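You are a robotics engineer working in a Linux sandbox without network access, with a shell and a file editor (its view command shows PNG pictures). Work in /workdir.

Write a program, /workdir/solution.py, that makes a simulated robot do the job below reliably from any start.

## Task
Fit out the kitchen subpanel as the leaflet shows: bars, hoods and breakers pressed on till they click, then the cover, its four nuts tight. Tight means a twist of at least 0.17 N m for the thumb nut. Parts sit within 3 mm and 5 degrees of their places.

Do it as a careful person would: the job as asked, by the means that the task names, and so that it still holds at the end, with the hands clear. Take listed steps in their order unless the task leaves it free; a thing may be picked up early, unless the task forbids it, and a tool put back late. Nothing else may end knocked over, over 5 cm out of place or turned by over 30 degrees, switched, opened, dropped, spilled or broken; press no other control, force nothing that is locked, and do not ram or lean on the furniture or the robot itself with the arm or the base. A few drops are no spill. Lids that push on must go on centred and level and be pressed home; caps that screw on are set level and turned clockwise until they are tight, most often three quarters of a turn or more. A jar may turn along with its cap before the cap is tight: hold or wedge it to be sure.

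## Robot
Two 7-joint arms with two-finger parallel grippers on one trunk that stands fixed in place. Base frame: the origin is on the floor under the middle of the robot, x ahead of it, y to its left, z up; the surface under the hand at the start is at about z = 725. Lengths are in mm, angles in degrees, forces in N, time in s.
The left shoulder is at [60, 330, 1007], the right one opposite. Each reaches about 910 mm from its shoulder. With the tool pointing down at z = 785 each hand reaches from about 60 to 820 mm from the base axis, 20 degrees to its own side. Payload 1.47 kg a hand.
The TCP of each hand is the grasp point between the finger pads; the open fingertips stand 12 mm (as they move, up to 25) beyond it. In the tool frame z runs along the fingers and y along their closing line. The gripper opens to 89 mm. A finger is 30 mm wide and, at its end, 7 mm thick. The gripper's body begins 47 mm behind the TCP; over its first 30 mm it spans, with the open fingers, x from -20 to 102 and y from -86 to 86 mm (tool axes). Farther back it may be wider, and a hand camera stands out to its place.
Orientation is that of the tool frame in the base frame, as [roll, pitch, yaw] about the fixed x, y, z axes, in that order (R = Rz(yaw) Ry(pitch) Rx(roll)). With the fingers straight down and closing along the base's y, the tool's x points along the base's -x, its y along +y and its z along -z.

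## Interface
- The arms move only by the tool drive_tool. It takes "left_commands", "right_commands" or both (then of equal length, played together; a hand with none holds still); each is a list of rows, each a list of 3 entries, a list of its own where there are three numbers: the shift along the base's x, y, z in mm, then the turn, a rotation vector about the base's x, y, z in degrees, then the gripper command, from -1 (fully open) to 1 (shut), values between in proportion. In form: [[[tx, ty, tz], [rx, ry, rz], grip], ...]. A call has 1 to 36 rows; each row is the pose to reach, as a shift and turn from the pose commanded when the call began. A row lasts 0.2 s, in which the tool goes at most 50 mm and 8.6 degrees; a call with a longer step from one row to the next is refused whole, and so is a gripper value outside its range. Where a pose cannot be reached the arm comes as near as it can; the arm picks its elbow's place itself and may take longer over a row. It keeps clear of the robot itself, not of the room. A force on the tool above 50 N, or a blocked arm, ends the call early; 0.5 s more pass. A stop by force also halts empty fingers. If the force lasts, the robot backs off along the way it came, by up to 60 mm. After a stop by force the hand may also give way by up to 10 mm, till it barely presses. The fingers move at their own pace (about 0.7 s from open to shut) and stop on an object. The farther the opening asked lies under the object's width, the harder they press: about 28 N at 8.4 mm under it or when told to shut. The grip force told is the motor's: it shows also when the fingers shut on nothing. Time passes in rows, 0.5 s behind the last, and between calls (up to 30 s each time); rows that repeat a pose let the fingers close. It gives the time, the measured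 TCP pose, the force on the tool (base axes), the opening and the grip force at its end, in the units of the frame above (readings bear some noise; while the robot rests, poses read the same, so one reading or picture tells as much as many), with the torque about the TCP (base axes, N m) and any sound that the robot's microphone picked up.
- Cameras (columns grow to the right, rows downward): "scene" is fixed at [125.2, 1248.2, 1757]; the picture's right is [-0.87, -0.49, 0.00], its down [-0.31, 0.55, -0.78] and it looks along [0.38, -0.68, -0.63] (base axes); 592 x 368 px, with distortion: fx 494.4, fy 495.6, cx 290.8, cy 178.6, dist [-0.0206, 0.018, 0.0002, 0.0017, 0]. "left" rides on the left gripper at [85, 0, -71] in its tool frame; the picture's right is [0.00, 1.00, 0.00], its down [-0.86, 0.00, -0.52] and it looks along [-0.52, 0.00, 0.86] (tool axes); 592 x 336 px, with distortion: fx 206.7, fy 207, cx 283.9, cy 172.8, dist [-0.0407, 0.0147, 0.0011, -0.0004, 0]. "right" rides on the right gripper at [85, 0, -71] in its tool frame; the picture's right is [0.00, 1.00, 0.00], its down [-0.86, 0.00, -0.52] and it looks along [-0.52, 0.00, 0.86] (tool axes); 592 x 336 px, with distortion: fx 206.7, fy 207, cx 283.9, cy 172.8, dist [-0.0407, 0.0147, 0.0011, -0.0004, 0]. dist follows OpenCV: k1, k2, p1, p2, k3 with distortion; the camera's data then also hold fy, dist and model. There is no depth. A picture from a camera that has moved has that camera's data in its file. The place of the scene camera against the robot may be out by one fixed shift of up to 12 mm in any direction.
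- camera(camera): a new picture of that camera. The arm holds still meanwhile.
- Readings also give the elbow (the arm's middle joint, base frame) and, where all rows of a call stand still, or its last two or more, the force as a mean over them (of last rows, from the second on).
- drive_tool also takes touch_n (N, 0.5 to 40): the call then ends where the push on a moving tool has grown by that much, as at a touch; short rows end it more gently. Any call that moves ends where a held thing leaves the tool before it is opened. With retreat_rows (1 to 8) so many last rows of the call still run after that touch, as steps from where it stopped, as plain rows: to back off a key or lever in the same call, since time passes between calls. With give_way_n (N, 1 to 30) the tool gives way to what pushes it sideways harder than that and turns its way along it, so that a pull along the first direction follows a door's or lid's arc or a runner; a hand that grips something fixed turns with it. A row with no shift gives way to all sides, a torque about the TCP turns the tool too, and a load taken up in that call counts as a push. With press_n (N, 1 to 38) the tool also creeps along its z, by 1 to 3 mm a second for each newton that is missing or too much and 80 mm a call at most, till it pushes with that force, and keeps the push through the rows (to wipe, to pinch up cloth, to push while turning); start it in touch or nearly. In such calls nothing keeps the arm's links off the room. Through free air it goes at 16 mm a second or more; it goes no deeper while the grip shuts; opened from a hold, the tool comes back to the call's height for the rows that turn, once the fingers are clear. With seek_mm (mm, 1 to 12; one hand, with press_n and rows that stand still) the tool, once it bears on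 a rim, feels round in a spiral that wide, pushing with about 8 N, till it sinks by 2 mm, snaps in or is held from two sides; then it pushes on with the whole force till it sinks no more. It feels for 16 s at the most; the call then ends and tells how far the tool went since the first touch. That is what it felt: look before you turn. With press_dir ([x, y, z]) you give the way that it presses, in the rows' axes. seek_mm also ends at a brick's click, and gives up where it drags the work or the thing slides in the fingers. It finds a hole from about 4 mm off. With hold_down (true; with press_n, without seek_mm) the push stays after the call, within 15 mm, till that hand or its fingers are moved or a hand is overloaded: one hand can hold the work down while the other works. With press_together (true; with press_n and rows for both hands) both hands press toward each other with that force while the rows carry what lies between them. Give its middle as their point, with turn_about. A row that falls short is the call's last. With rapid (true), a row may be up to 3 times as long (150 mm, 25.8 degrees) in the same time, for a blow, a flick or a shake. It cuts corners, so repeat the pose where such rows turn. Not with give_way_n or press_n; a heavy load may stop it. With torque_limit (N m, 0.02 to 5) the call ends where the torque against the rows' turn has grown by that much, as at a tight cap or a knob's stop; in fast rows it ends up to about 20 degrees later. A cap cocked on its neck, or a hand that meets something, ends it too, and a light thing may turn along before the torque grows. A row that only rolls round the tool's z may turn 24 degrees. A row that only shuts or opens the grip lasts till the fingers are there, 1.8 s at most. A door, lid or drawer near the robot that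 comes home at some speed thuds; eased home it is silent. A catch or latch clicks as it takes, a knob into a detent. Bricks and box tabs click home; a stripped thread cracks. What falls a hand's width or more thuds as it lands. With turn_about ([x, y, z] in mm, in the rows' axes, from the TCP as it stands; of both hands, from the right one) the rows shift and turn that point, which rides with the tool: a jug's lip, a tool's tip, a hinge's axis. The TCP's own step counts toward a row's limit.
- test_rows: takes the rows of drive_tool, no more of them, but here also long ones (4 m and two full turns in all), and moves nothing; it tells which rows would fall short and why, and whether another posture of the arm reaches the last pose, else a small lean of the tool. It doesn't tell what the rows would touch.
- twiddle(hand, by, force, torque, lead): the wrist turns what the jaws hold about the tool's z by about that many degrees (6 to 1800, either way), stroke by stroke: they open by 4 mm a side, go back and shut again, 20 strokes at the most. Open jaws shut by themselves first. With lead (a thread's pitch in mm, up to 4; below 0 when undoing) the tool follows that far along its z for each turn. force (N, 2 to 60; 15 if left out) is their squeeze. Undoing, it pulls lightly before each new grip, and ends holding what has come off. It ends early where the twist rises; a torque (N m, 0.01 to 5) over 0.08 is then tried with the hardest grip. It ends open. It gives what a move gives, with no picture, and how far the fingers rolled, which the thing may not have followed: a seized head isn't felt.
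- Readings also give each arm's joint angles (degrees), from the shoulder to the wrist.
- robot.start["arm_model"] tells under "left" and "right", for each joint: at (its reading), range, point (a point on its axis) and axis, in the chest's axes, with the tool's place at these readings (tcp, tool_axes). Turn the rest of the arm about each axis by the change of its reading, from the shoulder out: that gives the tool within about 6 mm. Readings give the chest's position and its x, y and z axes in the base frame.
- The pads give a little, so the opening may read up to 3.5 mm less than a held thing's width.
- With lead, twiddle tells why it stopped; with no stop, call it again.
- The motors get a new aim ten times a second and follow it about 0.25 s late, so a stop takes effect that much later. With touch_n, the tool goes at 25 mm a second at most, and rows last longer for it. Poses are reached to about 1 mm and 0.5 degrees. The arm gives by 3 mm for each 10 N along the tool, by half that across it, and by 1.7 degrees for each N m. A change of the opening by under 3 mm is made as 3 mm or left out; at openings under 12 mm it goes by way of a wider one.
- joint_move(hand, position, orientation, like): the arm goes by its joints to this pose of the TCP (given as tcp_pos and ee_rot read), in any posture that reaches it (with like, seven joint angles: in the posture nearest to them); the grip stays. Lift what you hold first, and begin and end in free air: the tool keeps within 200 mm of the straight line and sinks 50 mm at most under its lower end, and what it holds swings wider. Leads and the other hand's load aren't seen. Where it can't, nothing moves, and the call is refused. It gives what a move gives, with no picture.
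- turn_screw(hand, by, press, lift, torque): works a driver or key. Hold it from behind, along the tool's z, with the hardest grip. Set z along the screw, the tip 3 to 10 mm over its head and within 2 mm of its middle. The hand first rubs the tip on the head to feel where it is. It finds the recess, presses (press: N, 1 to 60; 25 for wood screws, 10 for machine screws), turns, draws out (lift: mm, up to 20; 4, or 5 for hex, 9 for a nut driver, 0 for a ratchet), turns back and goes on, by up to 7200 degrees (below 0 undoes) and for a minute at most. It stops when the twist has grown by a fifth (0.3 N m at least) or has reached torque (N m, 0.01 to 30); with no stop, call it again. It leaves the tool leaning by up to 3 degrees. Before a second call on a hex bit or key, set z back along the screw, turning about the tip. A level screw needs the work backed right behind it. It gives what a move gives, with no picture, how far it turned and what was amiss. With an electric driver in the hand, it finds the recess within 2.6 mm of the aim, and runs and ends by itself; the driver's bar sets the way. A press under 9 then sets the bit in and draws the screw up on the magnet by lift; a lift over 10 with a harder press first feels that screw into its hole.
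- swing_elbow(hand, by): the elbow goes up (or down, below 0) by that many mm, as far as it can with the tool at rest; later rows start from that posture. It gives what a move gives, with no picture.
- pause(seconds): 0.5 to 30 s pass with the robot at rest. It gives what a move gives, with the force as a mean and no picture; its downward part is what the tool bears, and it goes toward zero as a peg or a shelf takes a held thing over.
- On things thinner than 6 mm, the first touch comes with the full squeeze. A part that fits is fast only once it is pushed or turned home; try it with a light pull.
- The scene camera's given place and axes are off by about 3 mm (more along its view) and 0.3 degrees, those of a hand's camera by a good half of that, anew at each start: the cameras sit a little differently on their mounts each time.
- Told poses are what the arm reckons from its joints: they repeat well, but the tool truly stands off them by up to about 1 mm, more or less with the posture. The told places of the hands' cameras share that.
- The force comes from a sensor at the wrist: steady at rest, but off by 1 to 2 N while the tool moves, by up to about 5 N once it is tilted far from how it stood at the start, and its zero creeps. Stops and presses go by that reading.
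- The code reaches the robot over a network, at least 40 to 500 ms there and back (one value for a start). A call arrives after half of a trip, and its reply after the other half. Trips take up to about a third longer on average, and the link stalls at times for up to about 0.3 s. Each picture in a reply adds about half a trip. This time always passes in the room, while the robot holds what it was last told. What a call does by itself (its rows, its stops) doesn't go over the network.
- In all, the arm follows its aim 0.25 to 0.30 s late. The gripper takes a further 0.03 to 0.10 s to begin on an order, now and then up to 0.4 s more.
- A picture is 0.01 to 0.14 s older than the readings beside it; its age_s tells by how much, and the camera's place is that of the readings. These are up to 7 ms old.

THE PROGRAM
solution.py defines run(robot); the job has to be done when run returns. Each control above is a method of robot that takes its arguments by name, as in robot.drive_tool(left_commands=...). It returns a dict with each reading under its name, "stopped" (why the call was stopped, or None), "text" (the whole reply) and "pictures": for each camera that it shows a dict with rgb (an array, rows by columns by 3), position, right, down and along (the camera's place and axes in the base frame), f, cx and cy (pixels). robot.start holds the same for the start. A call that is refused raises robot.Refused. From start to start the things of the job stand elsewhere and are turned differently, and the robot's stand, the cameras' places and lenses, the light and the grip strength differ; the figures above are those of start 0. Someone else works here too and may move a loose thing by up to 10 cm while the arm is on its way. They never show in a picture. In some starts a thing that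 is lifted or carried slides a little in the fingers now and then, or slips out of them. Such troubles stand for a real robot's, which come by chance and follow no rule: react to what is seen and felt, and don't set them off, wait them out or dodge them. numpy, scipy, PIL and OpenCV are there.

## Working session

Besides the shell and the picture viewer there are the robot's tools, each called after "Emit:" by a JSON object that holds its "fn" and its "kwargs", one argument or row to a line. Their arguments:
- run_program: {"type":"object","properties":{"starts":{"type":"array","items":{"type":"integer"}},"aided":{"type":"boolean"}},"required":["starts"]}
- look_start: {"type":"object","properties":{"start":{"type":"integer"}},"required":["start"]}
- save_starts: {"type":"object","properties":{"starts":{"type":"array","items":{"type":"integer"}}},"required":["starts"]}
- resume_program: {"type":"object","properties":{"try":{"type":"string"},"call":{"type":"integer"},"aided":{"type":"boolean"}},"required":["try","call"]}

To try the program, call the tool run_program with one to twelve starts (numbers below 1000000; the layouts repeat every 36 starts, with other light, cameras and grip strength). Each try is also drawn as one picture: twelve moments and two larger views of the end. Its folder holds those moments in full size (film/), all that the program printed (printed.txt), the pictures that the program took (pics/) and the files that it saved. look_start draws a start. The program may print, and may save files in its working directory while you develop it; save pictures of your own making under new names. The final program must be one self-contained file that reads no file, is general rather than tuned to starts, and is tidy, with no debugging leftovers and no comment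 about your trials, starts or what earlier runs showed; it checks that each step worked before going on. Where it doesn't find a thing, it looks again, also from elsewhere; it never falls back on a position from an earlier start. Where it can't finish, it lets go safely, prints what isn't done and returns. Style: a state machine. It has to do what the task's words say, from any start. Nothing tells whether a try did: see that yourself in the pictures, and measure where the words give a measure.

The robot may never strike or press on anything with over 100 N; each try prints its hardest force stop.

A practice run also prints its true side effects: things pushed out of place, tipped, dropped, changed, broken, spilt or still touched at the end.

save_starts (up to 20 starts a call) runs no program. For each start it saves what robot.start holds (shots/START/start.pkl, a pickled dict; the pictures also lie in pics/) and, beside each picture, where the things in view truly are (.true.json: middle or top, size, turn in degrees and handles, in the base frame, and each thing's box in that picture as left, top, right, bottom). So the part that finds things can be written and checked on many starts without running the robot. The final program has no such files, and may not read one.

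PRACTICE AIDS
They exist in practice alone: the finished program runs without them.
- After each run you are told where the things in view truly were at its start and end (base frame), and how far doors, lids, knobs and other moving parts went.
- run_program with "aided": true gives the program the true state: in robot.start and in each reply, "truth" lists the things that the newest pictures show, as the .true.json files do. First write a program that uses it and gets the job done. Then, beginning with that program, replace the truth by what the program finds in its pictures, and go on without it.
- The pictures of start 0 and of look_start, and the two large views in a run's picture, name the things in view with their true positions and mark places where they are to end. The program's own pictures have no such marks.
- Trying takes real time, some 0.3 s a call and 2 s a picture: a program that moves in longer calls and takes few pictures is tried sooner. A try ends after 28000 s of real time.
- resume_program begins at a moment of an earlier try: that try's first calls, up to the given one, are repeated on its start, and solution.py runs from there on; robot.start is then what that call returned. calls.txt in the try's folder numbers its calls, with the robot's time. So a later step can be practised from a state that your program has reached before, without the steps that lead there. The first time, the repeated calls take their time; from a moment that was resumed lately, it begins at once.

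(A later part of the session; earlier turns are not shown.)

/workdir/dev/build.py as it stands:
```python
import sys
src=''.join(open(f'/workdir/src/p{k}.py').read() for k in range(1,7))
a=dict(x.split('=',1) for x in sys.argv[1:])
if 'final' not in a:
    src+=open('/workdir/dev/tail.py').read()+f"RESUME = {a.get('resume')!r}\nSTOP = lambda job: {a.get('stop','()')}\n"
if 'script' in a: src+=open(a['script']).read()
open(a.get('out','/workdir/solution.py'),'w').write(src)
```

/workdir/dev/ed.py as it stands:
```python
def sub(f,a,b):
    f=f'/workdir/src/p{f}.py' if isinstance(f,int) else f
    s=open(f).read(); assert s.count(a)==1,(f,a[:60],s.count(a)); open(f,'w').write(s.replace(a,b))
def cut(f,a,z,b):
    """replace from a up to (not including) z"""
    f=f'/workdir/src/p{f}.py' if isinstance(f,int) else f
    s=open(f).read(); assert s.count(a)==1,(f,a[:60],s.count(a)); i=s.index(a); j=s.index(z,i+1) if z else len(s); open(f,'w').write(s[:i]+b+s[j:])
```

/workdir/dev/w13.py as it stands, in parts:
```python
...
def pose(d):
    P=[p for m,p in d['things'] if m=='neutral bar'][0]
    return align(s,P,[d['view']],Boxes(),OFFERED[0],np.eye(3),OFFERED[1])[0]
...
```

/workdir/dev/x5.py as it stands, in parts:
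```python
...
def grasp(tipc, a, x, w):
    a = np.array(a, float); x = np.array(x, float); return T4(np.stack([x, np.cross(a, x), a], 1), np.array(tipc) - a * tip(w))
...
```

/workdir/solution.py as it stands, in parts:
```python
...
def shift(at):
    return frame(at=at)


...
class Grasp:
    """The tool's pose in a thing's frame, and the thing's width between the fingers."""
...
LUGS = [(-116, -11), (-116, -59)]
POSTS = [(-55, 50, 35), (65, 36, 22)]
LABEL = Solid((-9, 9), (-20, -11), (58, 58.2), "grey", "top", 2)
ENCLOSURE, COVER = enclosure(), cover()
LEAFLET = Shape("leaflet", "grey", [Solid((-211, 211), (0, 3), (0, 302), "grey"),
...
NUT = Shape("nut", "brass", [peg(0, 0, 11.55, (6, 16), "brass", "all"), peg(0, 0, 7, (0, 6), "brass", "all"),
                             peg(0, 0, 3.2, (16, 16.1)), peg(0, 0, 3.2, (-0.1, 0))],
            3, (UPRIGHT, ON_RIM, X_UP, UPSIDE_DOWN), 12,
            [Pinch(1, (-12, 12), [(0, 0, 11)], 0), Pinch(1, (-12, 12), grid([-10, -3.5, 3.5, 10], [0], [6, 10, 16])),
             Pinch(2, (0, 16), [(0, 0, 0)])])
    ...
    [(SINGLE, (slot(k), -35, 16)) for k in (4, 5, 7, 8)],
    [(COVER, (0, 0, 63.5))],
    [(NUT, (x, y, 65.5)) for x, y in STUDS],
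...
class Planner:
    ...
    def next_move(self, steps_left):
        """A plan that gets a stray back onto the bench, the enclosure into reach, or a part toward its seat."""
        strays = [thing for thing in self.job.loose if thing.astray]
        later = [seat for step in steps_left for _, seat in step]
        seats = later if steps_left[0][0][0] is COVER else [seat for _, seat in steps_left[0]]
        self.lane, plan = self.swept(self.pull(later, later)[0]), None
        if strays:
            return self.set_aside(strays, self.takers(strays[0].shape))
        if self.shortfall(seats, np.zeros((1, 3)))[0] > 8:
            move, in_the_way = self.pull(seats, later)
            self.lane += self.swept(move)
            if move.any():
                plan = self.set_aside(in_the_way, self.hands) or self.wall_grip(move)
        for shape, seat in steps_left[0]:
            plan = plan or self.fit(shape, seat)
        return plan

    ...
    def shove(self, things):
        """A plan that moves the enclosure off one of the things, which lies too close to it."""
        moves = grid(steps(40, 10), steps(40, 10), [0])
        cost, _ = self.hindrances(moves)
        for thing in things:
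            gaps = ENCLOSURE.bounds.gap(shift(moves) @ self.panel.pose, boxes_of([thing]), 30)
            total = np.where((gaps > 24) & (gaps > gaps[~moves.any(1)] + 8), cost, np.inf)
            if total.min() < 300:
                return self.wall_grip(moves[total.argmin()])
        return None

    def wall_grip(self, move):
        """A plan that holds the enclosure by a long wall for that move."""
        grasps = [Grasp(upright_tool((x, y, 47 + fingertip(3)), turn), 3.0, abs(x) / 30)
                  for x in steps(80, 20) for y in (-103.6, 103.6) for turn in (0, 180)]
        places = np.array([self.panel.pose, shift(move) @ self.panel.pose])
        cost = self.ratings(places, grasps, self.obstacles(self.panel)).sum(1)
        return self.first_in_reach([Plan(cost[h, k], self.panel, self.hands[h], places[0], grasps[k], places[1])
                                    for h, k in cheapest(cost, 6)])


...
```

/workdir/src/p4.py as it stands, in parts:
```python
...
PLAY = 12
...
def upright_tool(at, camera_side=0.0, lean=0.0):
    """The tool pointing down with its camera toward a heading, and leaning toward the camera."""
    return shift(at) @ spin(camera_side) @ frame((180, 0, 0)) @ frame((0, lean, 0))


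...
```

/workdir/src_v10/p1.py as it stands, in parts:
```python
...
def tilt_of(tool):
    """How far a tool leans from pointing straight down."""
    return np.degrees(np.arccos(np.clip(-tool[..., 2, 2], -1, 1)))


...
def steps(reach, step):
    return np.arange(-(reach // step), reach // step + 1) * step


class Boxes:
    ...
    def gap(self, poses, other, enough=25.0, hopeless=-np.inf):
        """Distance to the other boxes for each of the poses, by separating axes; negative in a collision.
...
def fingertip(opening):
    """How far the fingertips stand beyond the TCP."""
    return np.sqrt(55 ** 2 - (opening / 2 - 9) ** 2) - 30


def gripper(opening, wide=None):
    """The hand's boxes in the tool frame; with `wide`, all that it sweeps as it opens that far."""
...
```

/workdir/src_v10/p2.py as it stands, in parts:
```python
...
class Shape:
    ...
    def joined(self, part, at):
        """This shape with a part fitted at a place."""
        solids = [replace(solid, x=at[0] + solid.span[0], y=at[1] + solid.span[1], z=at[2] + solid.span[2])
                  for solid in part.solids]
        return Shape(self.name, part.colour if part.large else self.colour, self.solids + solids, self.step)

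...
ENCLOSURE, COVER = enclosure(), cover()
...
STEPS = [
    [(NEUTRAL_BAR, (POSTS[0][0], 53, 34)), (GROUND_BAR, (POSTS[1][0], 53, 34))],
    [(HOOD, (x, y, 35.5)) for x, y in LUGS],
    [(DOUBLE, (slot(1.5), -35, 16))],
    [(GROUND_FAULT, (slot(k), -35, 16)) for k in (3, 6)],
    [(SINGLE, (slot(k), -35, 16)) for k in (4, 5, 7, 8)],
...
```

```bash
cd /workdir && export OMP_NUM_THREADS=1 OPENBLAS_NUM_THREADS=1 && sed -n 484,503p runs/045_start159/calls.txt | tr '\n' ';'; echo; grep -n twiddle runs/045_start159/calls.txt | head -2; cp -r src src_v11; cat dev/tail.py; cat dev/ed.py; cat dev/sim.py | head -80
python3 - <<'E'
exec(''.join(open(f'/workdir/src/p{k}.py').read() for k in range(1,7)))
s=ENCLOSURE
G=np.array([upright_tool((x, y, 47 + fingertip(3)), turn) for y in (-103.6, 103.6) for x in steps(80, 20) for turn in (0,180)])
print(gripper(3,3+PLAY).gap(G,s.boxes).round(1))
for st in STEPS[:5]:
    for p,a in st: s=s.joined(p,a)
print(gripper(3,3+PLAY).gap(G,s.boxes).round(1))
print([(g.width,round(float(tilt_of(g.pose))),g.pose[:3,3].round(1).tolist(),round(g.cost,2)) for g in COVER.grasps if g.fits and tilt_of(g.pose)<1])
E
```

```text
484 912.6 s camera;485 916.3 s drive_tool;486 916.3 s camera;487 920.1 s drive_tool;488 920.1 s camera;489 921.7 s drive_tool;490 922.7 s drive_tool;491 923.5 s drive_tool;492 985.7 s twiddle;493 1054.5 s twiddle;494 1073.1 s twiddle;495 1074.3 s drive_tool;496 1077.7 s drive_tool;497 1077.8 s test_rows;498 1082.2 s drive_tool;499 1082.2 s camera;500 1086.5 s drive_tool;501 1087.7 s drive_tool;502 1088.5 s joint_move;503 1091.5 s joint_move;
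492:492 985.7 s twiddle
493:493 1054.5 s twiddle


# ================= development only
import pickle, sys, os, time, traceback
np.set_printoptions(precision=1, suppress=True, linewidth=200)
LOG = None
def log(*a):
    print(*a, file=LOG or sys.stdout, flush=True)
class Proxy:
    def __init__(s, robot, n=0): s._r, s.n, s.start, s.Refused, s.last = robot, n, robot.start, robot.Refused, robot.start
    def __getattr__(s, name):
        def f(**kw):
            s.n += 1
            try: r = getattr(s._r, name)(**kw)
            except s.Refused as e: log(s.n, 'REFUSED', name, e); raise
            if name == 'test_rows':
                if 'every row' not in r['text']: log(s.n, 'test', r['text'][:260].replace('\n', ' | '))
                return r
            s.last = r
            if name == 'camera': return r
            h = kw.get('hand') or ('left' if 'left_commands' in kw else 'right'); rows = kw.get(h + '_commands', [])
            opt = {k: v for k, v in kw.items() if not k.endswith('commands') and k not in ('hand', 'press_dir', 'like', 'position', 'orientation')}
            extra = [l for l in r['text'].split('\n') if not l.startswith(('left', 'right', 'chest', 't:'))]
            log(f"{s.n} t{r['t']:.0f} {h[0]} {name[:5]}{len(rows)}", opt or '', np.array(r[h + '_tcp_pos']), 'F', np.array(r[h + '_contact_force']), 'T', r[h + '_ft_torque'], 'o', r[h + '_opening'], 'q', [int(q) for q in r[h + '_joint angles']], ' | '.join(extra))
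            return r
        return f
def _named(): return {k: v for k, v in globals().items() if isinstance(v, (type, Shape)) and (isinstance(v, Shape) or v.__module__ == Job.__module__)}
def dump(obj, path):
    ids = {id(v): k for k, v in _named().items()}
    class P(pickle.Pickler):
        def persistent_id(s, o): return 'ROBOT' if isinstance(o, Proxy) else 'REF' if isinstance(o, type) and o.__name__ == 'Refused' else ids.get(id(o))
    with open(path, 'wb') as f: P(f).dump(obj)
def load(path, robot=None):
    class U(pickle.Unpickler):
        def persistent_load(s, k): return robot if k == 'ROBOT' else getattr(robot, 'Refused', KeyError) if k == 'REF' else globals()[k]
    return U(open(path, 'rb')).load()
_align = align; STATE = {'n': 0, 'quiet': False, 'job': None}
TRUE = {'enclosure': 'subpanel enclosure', 'cover': 'panel cover', 'hood': 'lug hood', 'nut': 'thumb nut'}
def overlay(view, model, pose, blockers, Zm=2):
    im = cv2.resize((255 * (np.clip(view.rgb, 0, 255)[..., ::-1] / 255) ** .7).astype(np.uint8), None, fx=Zm, fy=Zm, interpolation=cv2.INTER_CUBIC)
    P = apply(pose, model.edges[0]); P = P[view.shows(P)]
    if len(P): P = P[~(blockers + view.hands + model.cores.at(pose)).hide(view.eye, P)]
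    for q in view.project(P): cv2.circle(im, tuple(np.round((q * Zm + (Zm - 1) / 2) * 16).astype(int)), 10, (0, 255, 0), -1, cv2.LINE_AA, 4)
    return im
def align(model, pose, views, blockers, spread, axes=np.eye(3), tries=None):
    new, met = _align(model, pose, views, blockers, spread, axes, tries)
    job = STATE['job']
    if job and tries is not None and isinstance(model, Shape) and len(views) == 1:
        robot = job.hands[0].robot; STATE['n'] += 1; c = apply(new, model.middle)
        th = [t for t in robot.last.get('truth') or [] if t['name'] == TRUE.get(model.name, model.name)]
        e = min([c - t['centre'] for t in th], key=norm) if th else ''
        name = f"a{robot.n:04d}_{model.name.split()[0]}"
        log('   align', name, f'met {met:.2f}', 'moved', (c - apply(pose, model.middle)) @ axes, turn_of(new @ inverse(pose)) @ axes, 'err', e if len(e) == 0 or model.name == 'enclosure' else e @ axes, f'yaw {heading(new[:3, 0]):.2f}', (lambda t: (t['yaw'], t['tilt']))(min(th, key=lambda t: norm(c - t['centre']))) if th else '')
        cv2.imwrite(name + '.jpg', overlay(views[0], model, new, blockers))
    return new, met
_find_stray = find_stray
def find_stray(shape, backdrops, obstacles, place, misses=()):
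    merit, pose = _find_stray(shape, backdrops, obstacles, place, misses); job = STATE['job']
    if job and pose is not None:
        c = apply(pose, shape.middle); robot = job.hands[0].robot
        th = [t for t in robot.last.get('truth') or [] if t['name'] == TRUE.get(shape.name, shape.name)]
        log('   stray', shape.name, f'merit {merit:.2f}', c, 'err', min([c - t['centre'] for t in th], key=norm) if th else '')
        v = min((b.view for b in backdrops), key=lambda v: norm(v.project(c) - (296, 130)))
        cv2.imwrite(f'f{robot.n:04d}_{shape.name.split()[0]}.jpg', overlay(v, shape, pose, Boxes()))
    return merit, pose
_shoot = Hand.shoot
def shoot(self):
    r = _shoot(self)
    if STATE['job']: dump(dict(shot=r, hand=self.name, offset=self.offset, wood=self.wood, truth=self.robot.last.get('truth'), things=[(t.shape.name, t.pose) for t in STATE['job'].things], steps=STATE['job'].steps), f's{self.robot.n:04d}.pkl')
    return r
Hand.shoot = shoot
def describe(p):
    d = lambda T: f"{T[:3, 3]} tilt {tilt_of(T):.0f}"
    s = f"PLAN {p.thing.shape.name} {p.hand.name} cost {p.cost:.1f} w{p.grasp.width:.0f} at {d(p.pose @ p.grasp.pose)} up {p.pose[2, :3]} -> "
    if p.site is not None: s += f"HO {p.site[:3, 3]} g2 {p.second.pose[:3, 3]} "
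    return s + f"{p.seat} {d(p.goal @ (p.second or p.grasp).pose)} up {p.goal[2, :3]}"
def run(robot):
    global LOG
    LOG = open('log.txt', 'w'); robot = Proxy(robot)
    if RESUME and robot.start.get('t', 0) > 1:
        robot.n = int(RESUME.split('j')[-1][:4]); job, name = load(RESUME, robot); state = getattr(job, name)
        job.hands[0].readings.update({k: v for k, v in robot.start.items()})
    else:
        job = Job(robot); state = job.survey
    STATE['job'] = job; t0 = time.time()
    import io, contextlib
    if 'experiment' in globals(): state = experiment(job, state)
    while state:
        if state.__name__ in STOP(job): break
        for k in ('pictures', 'truth', 'arm_model'): job.hands[0].readings.pop(k, None)
        job.panel.shape.__dict__.pop('skin', None) if job.panel.shape is not ENCLOSURE and False else None
        dump((job, state.__name__), f'j{robot.n:04d}_{state.__name__}.pkl')
        log(f'== {robot.n} {state.__name__} real {time.time() - t0:.0f} cpu {time.process_time():.0f}')
        out = io.StringIO()
        try:
            with contextlib.redirect_stdout(out): nxt = job.step(state)
        except Exception:
            log(traceback.format_exc()); print(traceback.format_exc()[-700:]); break
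        if out.getvalue(): log('!!', out.getvalue().strip()); print(robot.n, out.getvalue().strip()[:150])
        if state == job.choose and nxt in (job.pick, job.fish): log(describe(job.plan))
        if state == job.search: log('strays', [(t.shape.name, (inverse(job.panel.pose) @ t.pose @ shift(t.shape.middle))[:3, 3], t.middle, t.pose[2, :3]) for t in job.loose if t.astray], 'missing', len(job.missing))
        if state == job.survey: log([(t.shape.name[:8], None if t.pose is None else t.middle.round().tolist()) for t in job.things], [h.offset for h in job.hands])
        state = nxt
    print('left:', sum(map(len, job.steps)), 't', robot.last.get('t'), 'real', round(time.time() - t0))
def sub(f,a,b):
    f=f'/workdir/src/p{f}.py' if isinstance(f,int) else f
    s=open(f).read(); assert s.count(a)==1,(f,a[:60],s.count(a)); open(f,'w').write(s.replace(a,b))
def cut(f,a,z,b):
    """replace from a up to (not including) z"""
    f=f'/workdir/src/p{f}.py' if isinstance(f,int) else f
    s=open(f).read(); assert s.count(a)==1,(f,a[:60],s.count(a)); i=s.index(a); j=s.index(z,i+1) if z else len(s); open(f,'w').write(s[:i]+b+s[j:])
"""Offline dry run of the planner on detected layouts: moves are taken as done."""
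import sys,pickle,time
import os
SRC=os.environ.get('SRC','src'); NOISE=int(os.environ.get('NOISE',0)); DROPS=float(os.environ.get('DROPS',0))
exec(''.join(open(f'/workdir/{SRC}/p{k}.py').read() for k in range(1,7))+open('/workdir/dev/tail.py').read())
class R:
    Refused=KeyError
    start={'chest position':[0,0,1007.],'left_tcp_pos':[400,580,940],'right_tcp_pos':[400,-500,940],'left_ee_rot':[180,0,0],'right_ee_rot':[180,0,0],'left_opening':50,'right_opening':50}
    def test_rows(s,**k): return {}
Job.park=lambda s,h:None
def jitter(t,rng,a):
    if NOISE: t.pose=shift(t.middle+rng.normal(0,a,3)*(X+Y))@spin(rng.normal(0,a)*(0.3 if t.shape.large else 1))@shift(-t.middle)@t.pose
def layout(s,job):
    for t,(n,P) in zip(job.things,pickle.load(open(f'/workdir/lay/{s}.pkl','rb'))): t.pose=P
V='-v' in sys.argv
if __name__=='__main__':
  for s in [int(a) for a in sys.argv[1:] if a.isdigit()]:
    job=Job(R()); layout(s,job); rng=np.random.default_rng(s+100*NOISE); [jitter(t,rng,1) for t in job.things]; t0=time.time(); out=[]
    c=boxes_of([job.panel,*job.loose]).corners().reshape(-1,3)[:,:2]; job.area=np.array([c.min(0),c.max(0)])
    while job.steps:
        try: st=job.choose()
        except Setback as e: out.append(f'FAIL {e}'); dump((job,'choose'),f'/tmp/fail_{NOISE}_{s}.pkl'); break
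        if st not in (job.pick,job.fish): out.append('GIVEUP'); dump((job,'choose'),f'/tmp/fail_{NOISE}_{s}.pkl'); break
        p=job.plan
        if V: print(describe(p))
        if DROPS and p.thing is not job.panel and rng.random()<DROPS:
            t=p.thing
            for _ in range(300):
                at=(t.middle if rng.random()<.5 else job.panel.middle)*(X+Y)+rng.normal(0,(80,130,0) if not t.shape.large else (30,50,0))
                P=shift(at)@spin(rng.uniform(0,360))@(t.shape.rests[rng.integers(len(t.shape.rests))] if not t.shape.large else t.shape.rests[0])
                if (at[:2]>job.area[0]).all() and (at[:2]<job.area[1]).all() and t.shape.boxes.gap(P,boxes_of([o for o in job.things if o is not t],'bounds'))[0]>1: t.pose=P; t.astray=False; out.append('*'+t.shape.name[:3]); break
            continue
        n=p.thing.shape.name; n=''.join(w[0] for w in n.split()).upper()
        if p.seat:
            out.append(f"{n}{'' if p.site is None else '>'}{p.hand.name[0]}{p.cost:.0f}")
            job.loose.remove(p.thing); job.panel.shape=job.panel.shape.joined(p.thing.shape,p.seat); job.steps[0].remove((p.thing.shape,p.seat)); job.steps=[x for x in job.steps if x]; job.plans=0; job.stops=[]
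        else:
            out.append(f"[{'' if p.grasp.width else 'DRAG'}{n.lower()}{p.hand.name[0]}{p.cost:.0f}{(p.goal-p.pose)[:2,3].round() if p.thing is job.panel else ''}]"); p.thing.pose=p.thing.shape.settled(p.goal) if p.grasp.width and p.thing is not job.panel else p.goal; jitter(p.thing,rng,2); hasattr(job,'stops') and p.grasp.width and job.stops.append(p.thing.middle); out[-1]+="F"*(st==job.fish); [setattr(t,"astray",False) for t in job.loose if st==job.fish]
    print(s,f'{time.time()-t0:.0f}s',' '.join(out),flush=True)
[0.1 0.1 0.1 0.1 0.1 0.1 0.1 0.1 0.1 0.1 0.1 0.1 0.1 0.1 0.1 0.1 0.1 0.1
 0.1 0.1 0.1 0.1 0.1 0.1 0.1 0.1 0.1 0.1 0.1 0.1 0.1 0.1 0.1 0.1 0.1 0.1]
[0.1 0.1 0.1 0.1 0.1 0.1 0.1 0.1 0.1 0.1 0.1 0.1 0.1 0.1 0.1 0.1 0.1 0.1
 0.1 0.1 0.1 0.1 0.1 0.1 0.1 0.1 0.1 0.1 0.1 0.1 0.1 0.1 0.1 0.1 0.1 0.1]
[(np.float64(14.000000000000002), 0, [-0.0, 11.1, 39.0], np.float64(0.9)), (np.float64(14.000000000000002), 0, [-0.0, 11.1, 35.0], np.float64(0.68)), (np.float64(14.000000000000002), 0, [-0.0, 11.1, 31.0], np.float64(0.52)), (np.float64(14.000000000000002), 0, [-0.0, 11.1, 39.0], np.float64(0.9)), (np.float64(14.000000000000002), 0, [-0.0, 11.1, 35.0], np.float64(0.68)), (np.float64(14.000000000000002), 0, [-0.0, 11.1, 31.0], np.float64(0.52)), (np.int64(70), 0, [0.0, 11.1, 32.5], np.float64(1.81)), (np.int64(70), 0, [0.0, 11.1, 28.5], np.float64(1.49)), (np.int64(70), 0, [0.0, 11.1, 24.5], np.float64(1.28)), (np.int64(70), 0, [0.0, 11.1, 21.5], np.float64(1.19)), (np.int64(70), 0, [0.0, 11.1, 32.5], np.float64(1.81)), (np.int64(70), 0, [0.0, 11.1, 28.5], np.float64(1.49)), (np.int64(70), 0, [0.0, 11.1, 24.5], np.float64(1.28)), (np.int64(70), 0, [0.0, 11.1, 21.5], np.float64(1.19))]
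```

```bash
cd /workdir && export OMP_NUM_THREADS=1 OPENBLAS_NUM_THREADS=1 && PYTHONPATH=dev python3 - <<'E'
from ed import *
sub(2,"""POSTS = [(-55, 50, 35), (65, 36, 22)]
""","""POSTS = [(-55, 50, 35), (65, 36, 22)]
COVER_SEAT = (0, 0, 63.5)
""")
sub(2,"[(COVER, (0, 0, 63.5))]","[(COVER, COVER_SEAT)]")
sub(5,'''        """A plan that gets a stray back onto the bench, the enclosure into reach, or a part toward its seat."""
''','''        """A plan that gets a stray back onto the bench, the enclosure into reach, or a part toward its seat.

        Before the cover hides the enclosure's walls, the nuts' studs are brought well into reach.
        """
''')
sub(5,"""        seats = later if steps_left[0][0][0] is COVER else [seat for _, seat in steps_left[0]]
""","""        seats, slack = (later, 4) if steps_left[0][0][0] is COVER else ([seat for _, seat in steps_left[0]], 8)
""")
sub(5,"np.zeros((1, 3)))[0] > 8:","np.zeros((1, 3)))[0] > slack:")
sub(5,"or self.wall_grip(move)","or self.haul(move)")
sub(5,"return self.wall_grip(moves[total.argmin()])","return self.haul(moves[total.argmin()])")
cut(5,"    def wall_grip(self, move):","        places = np.array([self.panel.pose, shift(move)",'''    def haul(self, move):
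        """A plan that holds the enclosure for that move: by a long wall, or by the cover's handle once that is on."""
        if any(thing.shape is COVER for thing in self.job.loose):
            grasps = [Grasp(upright_tool((x, y, 47 + fingertip(3)), turn), 3.0, abs(x) / 30)
                      for x in steps(80, 20) for y in (-103.6, 103.6) for turn in (0, 180)]
        else:
            grasps = [replace(grasp, pose=shift(COVER_SEAT) @ grasp.pose) for grasp in COVER.grasps if grasp.fits]
''')
E
python3 dev/build.py final=1 && awk 'length>120' solution.py
(timeout 560 python3 dev/sim.py $(seq 0 17) > /tmp/simA.txt &) ; timeout 560 python3 dev/sim.py $(seq 18 35) > /tmp/simB.txt; sleep 10; cat /tmp/simA.txt /tmp/simB.txt | cut -c1-230
```

```text
0 12s NB>r12 GBl6 Hl4 Hl6 DB>r7 GFB>r11 GFB>r15 SB>r11 SB>r18 SB>r11 SB>r12 [nl5] [el1[-50.  20.]] Cl4 Nl7 Nl9 Nl8 [nr5] Nl7
1 8s NB>r11 [gbl10] GB>r9 Hl4 Hl5 [dbr17] DB>r7 GFB>r11 GFB>r16 SB>r11 SB>r18 SB>r11 [sbl8] SB>r11 [el1[-20.   0.]] Cl4 Nl7 Nl8 Nl7 Nl10
2 8s NB>r12 [gbl8] GB>r9 [nl6] [el1[-50.  80.]] Hl5 Hl7 DB>r8 GFB>r11 GFB>r8 SB>r11 SB>r18 SB>r11 SB>r13 [el1[-20.  50.]] Cl4 Nl9 Nl8 Nl8 Nl10
3 9s NB>r12 GB>r9 [nl5] [el1[-90. -40.]] Hl5 Hr8 DB>r8 GFB>r11 GFB>r8 SB>r11 SB>r18 SB>r11 SB>r12 Cl4 Nr8 Nl8 Nl8 Nr7
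4 9s [gbl9] [el1[-40.  50.]] NBl7 [gbl11] GB>r10 Hl4 Hl5 DB>r12 GFB>r11 GFB>r9 SB>r11 SB>r18 SB>r11 [sbr12] SB>r11 [el1[-70.   0.]] Cl3 Nl7 Nl9 Nr7 Nl9
5 10s NB>r11 GB>r12 Hl4 Hl5 DB>r7 [gfbr14] GFBl8 [gfbr16] GFB>r8 SB>r10 SB>r18 SB>r11 SB>r11 [nl4] [nl4] [el1[-60.  30.]] Cl4 Nl7 Nl9 Nl7 Nl7
6 10s [nl7] [el1[-20.  20.]] NB>r12 GB>r10 Hl4 Hl6 DB>r7 GFB>r12 [gfbr12] GFB>r8 SB>r11 SB>r17 SB>r11 SB>r17 [nl4] [nl6] [el1[-70.   0.]] Cl4 Nl7 Nl9 Nr7 Nl8
7 7s NB>r11 GB>r17 Hl4 Hl5 DB>r7 GFB>r11 [gfbl8] GFB>r8 SB>r11 SB>r18 SB>r11 SBl20 [el1[-20.  10.]] Cl4 Nl8 Nl9 Nl9 Nl10
8 9s [el1[-10.   0.]] NB>r14 GB>r13 Hl4 Hl6 DB>r7 GFB>r11 GFB>r8 SB>r11 SB>r18 SB>r11 [sbr9] SB>r11 [nl5] [el1[-60.  20.]] Cl4 Nl7 Nl9 Nr7 Nl8
9 12s [gbl7] [nbr13] [el1[-70.  10.]] NB>r11 GBl6 Hl4 Hl8 DB>r11 GFB>r10 GFB>r11 SB>r11 SB>r17 SB>r11 SB>r12 [nr4] [nl6] [nr7] [er1[-50. -20.]] Cl4 Nl7 Nr9 Nr7 Nl10
10 7s NB>r11 [gbl8] GB>r9 Hl4 Hl5 DB>r7 GFB>r11 GFB>r8 SB>r11 SB>r18 SB>r11 SB>l24 [el1[-30.  20.]] Cl4 Nl7 Nl10 Nl11 Nl10
11 7s NBl7 GBl8 Hl6 Hl14 DB>r7 GFB>r11 GFB>r9 SB>r11 SB>r18 SB>r11 [sbr13] SB>r11 [el1[-20.   0.]] Cl4 Nl8 Nl9 Nl8 Nl9
12 13s [gbl7] [er1[-20.   0.]] [nl6] GBl6 [er1[20.  0.]] [nbl30]F NB>r11 Hl4 Hl6 DB>r9 GFB>r11 GFB>r10 SB>r11 SB>r18 SB>r11 SB>r11 [er1[-60. -20.]] Cl4 Nl7 Nr9 Nl7 Nl8
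13 10s [gbl6] [nbr7] [el1[-100.    0.]] NBl6 GBl6 Hl4 Hl7 [dbr15] DB>r8 GFB>r13 GFB>r11 SB>l10 SB>r18 SB>r10 SB>r12 Cl4 Nl7 Nr10 Nl10 [nr7] Nl7
14 8s NB>r12 [gbl11] GB>r11 Hl4 Hl6 DB>r9 GFB>r11 GFB>r8 SB>r11 SB>r18 SB>r11 SB>r12 [el1[-50.  20.]] Cl4 Nl8 Nl9 Nr7 Nl11
15 8s [gbr6] [el1[-70.  30.]] NB>r12 [gbr7] GBl5 Hl4 Hl5 DB>r7 GFB>r12 GFB>r10 SB>r11 SB>r18 SB>r12 SB>r15 [nl6] [el1[-50. -60.]] Cl4 Nl7 Nr8 Nl7 Nl8
16 9s NB>r11 GB>r18 Hl4 Hl5 DB>r7 GFB>r10 GFB>r8 SB>r11 SB>r18 SBr22 [sbr9] SB>r11 [nl5] [nr6] [el1[-50.  30.]] Cl4 Nl7 Nl9 Nr7 Nl8
17 7s NB>r12 GBl9 Hl4 Hl7 DB>r7 GFBl10 GFB>r8 SB>r10 SB>r18 SB>r13 SB>r14 [el1[-50.  10.]] Cl4 Nl7 Nl9 Nr9 Nl9
18 12s [nl5] [el1[ 0. 30.]] NB>r12 GB>r11 Hl4 Hl7 DB>r7 GFB>r11 GFB>r10 SB>r11 SB>r18 SB>r11 SB>r12 [nl5] [el1[-60. -20.]] Cl4 Nl7 Nr9 Nr8 Nl9
19 11s [nl7] [hl6] [nr8] [gbl10] [el1[-100.  -20.]] NB>r12 GB>l13 Hl5 Hl8 DB>r8 GFB>r11 GFB>r9 SBr8 SB>r18 SB>r16 [sbr13] SB>r11 [er1[  0. -60.]] Cl4 Nl7 Nr9 Nr7 Nl11
20 7s NB>r15 [gbl10] GB>r9 Hl4 Hl6 DB>r7 GFB>r11 GFB>r10 SB>r11 SBl19 SB>r11 SB>r11 [el1[-40.   0.]] Cl4 Nl7 Nl8 Nl7 Nl11
21 8s [el1[-40. -20.]] NB>r12 GB>l12 Hl4 Hl6 DB>r9 GFB>r11 GFB>r8 SB>r10 SB>r18 SB>r11 SB>r11 [er1[-10. -10.]] Cl4 Nl7 Nr9 Nl7 Nl8
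22 8s NBl4 [gbl7] GB>r10 Hl4 Hl5 DB>r9 GFB>r11 GFB>r8 SB>r11 SB>r18 SB>r26 [sbl9] SB>r11 [nl5] [el1[-50.  30.]] Cl4 Nl7 Nl10 Nr8 Nl9
23 10s [nbr4] [nl5] [gbl9] [el1[-50.   0.]] [nbr9] NBl6 GB>l17 Hl4 Hl7 DB>r8 GFB>r10 GFB>r8 SB>r11 SB>r18 SB>r16 [sbr13] SB>r11 [er1[-40. -30.]] Cl4 Nl7 Nr9 Nl8 Nl10
24 8s [nbr10] [el1[-20.   0.]] NBl9 [gbl10] GB>r10 Hl4 Hl6 DB>r7 [sbr8] GFBl20 [gfbl16] GFB>r7 SB>r11 SB>r18 SB>r11 SB>r16 [el1[-50.   0.]] Cl6 Nl7 Nl9 Nl10 Nl11
25 6s NB>r11 GBl9 Hl4 Hl7 DB>r7 GFB>r11 GFB>r10 SB>r11 SB>r18 SB>r12 SB>r17 [el1[-40.   0.]] Cl4 Nl7 Nl9 Nl8 Nl8
26 9s NB>r11 GB>r13 Hl4 Hl5 DB>r7 GFB>r12 GFB>r8 SB>r10 SB>r18 SB>r11 SB>r11 [nl5] [nl5] [el1[-60.  20.]] Cl4 Nl7 Nl9 Nl8 Nl8
27 9s NB>r11 GB>r15 [el1[-20.  30.]] Hl4 Hl6 DB>r7 GFB>r11 GFB>r17 SB>r11 SB>r17 SB>r11 SB>r11 [nl5] [nl6] [el1[-50. -50.]] Cl5 Nr8 Nl7 Nl7 Nl7
28 14s [nl5] [hl6] [nr6] [nl6] [gfbl10] [el1[-110.    0.]] NB>r13 GB>l14 Hl4 Hr7 DB>r8 GFB>l10 GFB>r8 SBr8 SB>r17 SB>r11 SB>r12 Cl4 Nl7 Nr9 Nl7 [nr12] Nl7
29 15s [gbl10] [el1[ 0. 30.]] NB>r11 [gbl11] GB>r10 Hl4 Hl6 DB>r7 GFB>r11 GFB>r10 SB>r10 SB>r18 SB>r14 [sbr17]F SB>l11 [nr6] [nr6] [el1[-60. -20.]] Cl3 Nl7 Nr9 Nr7 [nr7] Nl7
30 8s NB>r12 GB>r11 Hl4 Hl5 DB>r8 GFB>r11 GFB>r9 SB>r11 SB>r18 SB>r11 SB>r12 [el1[-40.  20.]] Cl4 Nl7 Nl9 Nr7 Nl10
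31 10s [el1[-10.  40.]] NB>r11 GB>r12 Hl4 Hl5 DB>r10 GFB>r11 GFB>r12 SB>r11 SB>r18 SB>r11 SB>r11 [nl6] [el1[-70.   0.]] Cl3 Nl7 Nl8 Nl7 [nr4] Nl7
32 6s NB>r14 [gbl11] GB>r9 Hl4 Hl6 DB>r7 GFB>r11 GFB>r8 SBl8 SB>r17 SB>r11 SB>r17 [el1[-10.   0.]] Cl4 Nl7 Nl9 Nl9 Nl11
33 10s [sbr7] [el1[-10.  20.]] NB>r11 GBl9 Hl4 [hr4] Hl5 DB>r7 GFB>r11 [gfbr9] GFB>r8 SB>r11 SB>r18 SB>r11 SB>r15 [nr4] [el1[-50.  30.]] Cl4 Nl7 Nl9 Nl9 [nr6] Nl7
34 10s [el1[-10.  30.]] NBl6 GB>r15 Hl5 Hl6 [dbr12] DB>r8 GFB>r11 GFB>r8 SB>r10 SB>r18 SB>r11 SB>r11 [nl5] [el1[-60.  30.]] Cl4 Nl7 Nl9 Nl7 Nl9
35 7s [er1[-30.  20.]] NB>r12 GB>r11 Hl4 Hl5 DB>r7 GFB>r11 GFB>r8 SB>r11 SB>r18 SB>r14 SB>r16 [er1[-30. -70.]] Cl3 Nl7 Nr9 Nr8 Nl10
```

```bash
cd /workdir && cp solution.py final_v3.py && cat > dev/y10.py <<'E'

def experiment(job, state):
    global EASY_REACH
    EASY_REACH = 685
    for step in STEPS[:6]:
        for shape, seat in step:
            job.panel.shape = job.panel.shape.joined(shape, seat)
    job.loose = [t for t in job.loose if t.shape is NUT]
    job.steps = job.steps[-1:]
    job.area = np.array([[415., -420], [830, 680]])
    return job.survey
E
python3 dev/build.py script=dev/y10.py
```

```text
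(no output)
```

Emit:
{"fn": "resume_program", "kwargs": {
  "try": "045_start156",
  "call": 458,
  "aided": true
}}

```text
start 156: the program ran to its end; ended at 1867 s after 176 calls; force stops 0; side effects: none; picture: runs/046_start156/film.png
truly, at the start (base frame, mm): subpanel enclosure middle [663.0, 119.0, 764.0], turned -89.0 degrees; panel cover middle [599.0, 494.0, 739.0], turned -61.0 degrees; neutral bar middle [520.0, 20.0, 734.0], turned -90.0 degrees; ground bar middle [519.0, 240.0, 736.0], turned -98.0 degrees; lug hood middle [596.0, -77.0, 734.0], turned 24.0 degrees; lug hood middle [430.0, -201.0, 734.0], turned 81.0 degrees; double breaker middle [781.0, -224.0, 750.0], turned 95.0 degrees; ground fault breaker middle [507.0, -287.0, 737.0], turned 53.0 degrees; single breaker middle [579.0, -172.0, 737.0], turned 148.0 degrees; single breaker middle [743.0, -379.0, 737.0], turned -86.0 degrees; ground fault breaker middle [680.0, -112.0, 737.0], turned -13.0 degrees; single breaker middle [622.0, -288.0, 737.0], turned -87.0 degrees; single breaker middle [563.0, -381.0, 737.0], turned 81.0 degrees; thumb nut middle [445.0, 178.0, 733.0], turned -138.0 degrees; thumb nut middle [428.0, -33.0, 733.0], turned 96.0 degrees; thumb nut middle [437.0, -150.0, 733.0], turned -26.0 degrees
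truly, at the end (base frame, mm): subpanel enclosure middle [598.0, 88.0, 764.0], turned -87.0 degrees; panel cover middle [597.0, 87.0, 802.0], turned -87.0 degrees; double breaker middle [560.0, 139.0, 775.0], turned -87.0 degrees; ground fault breaker middle [562.0, 101.0, 775.0], turned -88.0 degrees; single breaker middle [564.0, 50.0, 775.0], turned -87.0 degrees; single breaker middle [567.0, -1.0, 775.0], turned -87.0 degrees; ground fault breaker middle [565.0, 25.0, 775.0], turned -88.0 degrees; single breaker middle [563.0, 75.0, 775.0], turned -87.0 degrees; single breaker middle [568.0, -26.0, 775.0], turned -87.0 degrees; thumb nut middle [679.0, 235.0, 798.0], turned 6.0 degrees; thumb nut middle [503.0, 227.0, 798.0], turned -21.0 degrees; thumb nut middle [516.0, -59.0, 798.0], turned 143.0 degrees
176 The subpanel is fitted out.
left: 0 t 1867.0 real 1091
```

```bash
cd /workdir && grep -E "^(PLAN|!!)" runs/046_start156/log.txt | cut -c1-200; awk '/PLAN enclosure/{f=1} f{print; n++} n>22{exit}' runs/046_start156/log.txt | cut -c1-230; grep twidd runs/046_start156/log.txt | sed 's/q \[.*\]//' | cut -c1-330
```

```text
PLAN enclosure left cost 1.8 w14 at [624.2  93.4 819.5] tilt 0 up [0. 0. 1.] -> None [604.2  83.4 819.5] tilt 0 up [0. 0. 1.]
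PLAN enclosure left cost 1.8 w14 at [613.8  90.4 819.5] tilt 0 up [0. 0. 1.] -> None [603.8  80.4 819.5] tilt 0 up [0. 0. 1.]
PLAN enclosure left cost 1.8 w14 at [612.1  90.4 819.5] tilt 0 up [0. 0. 1.] -> None [602.1  80.4 819.5] tilt 0 up [0. 0. 1.]
PLAN enclosure left cost 1.8 w14 at [612.3  89.5 819.5] tilt 0 up [0. 0. 1.] -> None [602.3  79.5 819.5] tilt 0 up [0. 0. 1.]
PLAN enclosure left cost 1.8 w14 at [612.2  89.4 819.5] tilt 0 up [0. 0. 1.] -> None [602.2  79.4 819.5] tilt 0 up [0. 0. 1.]
PLAN enclosure left cost 1.8 w14 at [612.2  89.7 819.5] tilt 0 up [0. 0. 1.] -> None [602.2  79.7 819.5] tilt 0 up [0. 0. 1.]
PLAN enclosure left cost 1.8 w14 at [612.3  89.6 819.5] tilt 0 up [0. 0. 1.] -> None [602.3  89.6 819.5] tilt 0 up [0. 0. 1.]
PLAN nut left cost 7.2 w24 at [ 437.6 -149.4  753.9] tilt 0 up [0. 0. 1.] -> (-143, -88, 65.5) [505.  228.6 819.4] tilt 0 up [0. 0. 1.]
PLAN nut right cost 8.4 w24 at [428.6 -32.4 753.9] tilt 0 up [0. 0. 1.] -> (143, 88, 65.5) [693.2 -50.5 819.4] tilt 0 up [0. 0. 1.]
PLAN nut left cost 7.7 w24 at [ 517.3 -110.4  753.9] tilt 0 up [0. 0. 1.] -> (143, -88, 65.5) [515.4 -58.6 819.4] tilt 0 up [0. 0. 1.]
PLAN nut left cost 9.7 w24 at [444.6 178.5 753.9] tilt 0 up [0. 0. 1.] -> (-143, 88, 65.5) [679.6 236.  819.4] tilt 0 up [0. 0. 1.]
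!! The subpanel is fitted out.
PLAN enclosure left cost 1.8 w14 at [624.2  93.4 819.5] tilt 0 up [0. 0. 1.] -> None [604.2  83.4 819.5] tilt 0 up [0. 0. 1.]
== 27 pick real 35 cpu 8
28 t1014 l drive15  [624.3  92.4 833.5] F [ 0.   0.4 -0.4] T [-0.05, 0.0, 0.01] o 25.5 q [0, 39, 29, 89, -21, 57, -52] 
   align a0029_enclosure met 0.68 moved [ 1.2 -0.1  1.7] [-0.  0.  0.] err [1.3 0.9 8.4] yaw -87.95 (-88.0, 0)
30 t1016 l drive3 {'touch_n': 4.0} [625.3  94.4 819.4] F [-0.1  0.3 -0.3] T [-0.04, -0.02, 0.01] o 25.5 q [0, 40, 28, 89, -21, 55, -52] 
31 t1017 l drive1  [624.9  94.1 819.4] F [-1.1  0.  -0.4] T [0.0, -0.14, 0.03] o 14.1 q [0, 40, 28, 89, -21, 55, -52] 
== 31 pull real 42 cpu 8
32 t1018 l drive5 {'touch_n': 30} [611.9  90.9 819.8] F [11.2  4.6 -0.5] T [0.11, -0.21, -0.11] o 14.1 q [0, 37, 28, 94, -22, 53, -50] 
33 t1020 l drive4 {'give_way_n': 1} [612.1  90.9 819.4] F [-2.5  3.6  1.5] T [0.03, 0.02, 0.21] o 14.1 q [0, 38, 28, 93, -21, 54, -50] 
34 t1021 l drive1  [612.4  88.7 819.5] F [ 0.   0.3 -0.3] T [-0.04, 0.0, 0.01] o 25.5 q [0, 38, 28, 92, -22, 54, -51] 
35 t1023 l drive3  [611.9  89.  845.8] F [-0.4  0.2 -0.5] T [-0.03, -0.04, 0.01] o 25.5 q [0, 36, 29, 92, -20, 57, -52] 
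   align a0036_enclosure met 0.59 moved [1.5 0.1 1.1] [-0.   0.   0.3] err [0.7 2.  7.8] yaw -87.51 (-88.0, 0)
== 36 choose real 52 cpu 8
37 t1028 l drive17  [400.4 579.5 940.6] F [ 0.1  0.1 -0.4] T [-0.01, 0.01, 0.01] o 25.5 q [-39, -7, 3, 129, 0, 57, -36] 
PLAN enclosure left cost 1.8 w14 at [613.8  90.4 819.5] tilt 0 up [0. 0. 1.] -> None [603.8  80.4 819.5] tilt 0 up [0. 0. 1.]
== 38 pick real 55 cpu 8
39 t1032 l drive15  [614.1  90.2 845.5] F [-0.1  0.1 -0.1] T [-0.01, -0.02, 0.01] o 25.5 q [0, 36, 30, 91, -20, 57, -51] 
   align a0040_enclosure met 0.62 moved [0.1 0.  1.6] [ 0.   0.  -0.1] err [0.9 2.  8.3] yaw -87.62 (-88.0, 0)
41 t1034 l drive6 {'touch_n': 4.0} [613.3  90.4 819.4] F [ 0.2  0.1 -0.1] T [0.0, 0.03, 0.01] o 25.5 q [0, 38, 29, 93, -22, 54, -50] 
42 t1035 l drive1  [613.1  90.5 819.2] F [-1.   0.4 -0.2] T [-0.11, -0.04, -0.07] o 14.1 q [0, 38, 29, 93, -22, 54, -50] 
== 42 pull real 61 cpu 8
43 t1037 l drive3 {'touch_n': 30} [610.3  89.4 819.3] F [10.1  7.1 -0.3] T [-0.05, -0.18, -0.31] o 14.1 q [0, 37, 28, 93, -22, 53, -49] 
44 t1038 l drive4 {'give_way_n': 1} [610.2  89.2 819.3] F [-1.6  2.9  0.9] T [0.19, 0.17, 0.18] o 14.1 q [0, 38, 28, 93, -22, 54, -50] 
117 t1222 l twidd0 {'by': 1800, 'lead': 1.0, 'torque': 0.28} [504.  226.7 821.4] F [-0.1  0.2 -0.7] T [-0.02, 0.0, 0.0] o 35.1  fingers rolled: 1080.0 | strokes: 7
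118 t1281 l twidd0 {'by': 1800, 'lead': 1.0, 'torque': 0.28} [503.8 226.5 818.8] F [-0.2  0.1 -0.6] T [0.0, -0.03, -0.01] o 35.1  fingers rolled: 900.0 | strokes: 6
119 t1313 l twidd0 {'by': 1800, 'lead': 1.0, 'torque': 0.28} [504.2 226.4 818.1] F [ 0.   0.3 -0.8] T [-0.03, -0.01, 0.01] o 35.1  fingers rolled: 182.0 | strokes: 4 | stopped: the twist at the wrist rose to the torque asked for
135 t1403 r twidd0 {'by': 1800, 'lead': 1.0, 'torque': 0.28} [692.4 -50.7 821.4] F [-0.2 -0.7 -1.6] T [0.12, -0.02, 0.01] o 35.1  fingers rolled: 1070.0 | strokes: 7
136 t1472 r twidd0 {'by': 1800, 'lead': 1.0, 'torque': 0.28} [691.9 -50.8 819.2] F [-0.4 -0.6 -2. ] T [0.11, -0.06, 0.0] o 35.1  fingers rolled: 1090.0 | strokes: 7
137 t1492 r twidd0 {'by': 1800, 'lead': 1.0, 'torque': 0.28} [692.2 -50.9 819.1] F [-0.4 -0.6 -1.6] T [0.11, -0.06, 0.0] o 35.1  fingers rolled: 10.0 | strokes: 2 | stopped: the twist at the wrist rose to the torque asked for
153 t1585 l twidd0 {'by': 1800, 'lead': 1.0, 'torque': 0.28} [516.4 -58.8 821.3] F [ 0.1  0.3 -1.1] T [-0.04, 0.03, 0.0] o 36.0  fingers rolled: 1100.0 | strokes: 7
154 t1654 l twidd0 {'by': 1800, 'lead': 1.0, 'torque': 0.28} [515.9 -58.2 816.9] F [ 0.4  0.4 -1. ] T [-0.06, 0.07, 0.0] o 35.1  fingers rolled: 1080.0 | strokes: 7
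155 t1674 l twidd0 {'by': 1800, 'lead': 1.0, 'torque': 0.28} [516.  -58.5 816.9] F [ 0.4  0.5 -0.9] T [-0.08, 0.05, 0.01] o 35.1  fingers rolled: 1.0 | strokes: 2 | stopped: the twist at the wrist rose to the torque asked for
172 t1772 l twidd0 {'by': 1800, 'lead': 1.0, 'torque': 0.28} [678.9 235.  821.9] F [ 0.1  0.1 -1.3] T [-0.03, 0.02, 0.01] o 35.1  fingers rolled: 1090.0 | strokes: 7
173 t1842 l twidd0 {'by': 1800, 'lead': 1.0, 'torque': 0.28} [679.5 235.2 817.2] F [ 0.3  0.2 -1.6] T [-0.03, 0.03, 0.02] o 35.1  fingers rolled: 1080.0 | strokes: 7
174 t1862 l twidd0 {'by': 1800, 'lead': 1.0, 'torque': 0.28} [679.7 234.8 817.3] F [ 0.3  0.1 -1.5] T [-0.01, 0.03, 0.01] o 35.1  fingers rolled: 1.0 | strokes: 2 | stopped: the twist at the wrist rose to the torque asked for
```

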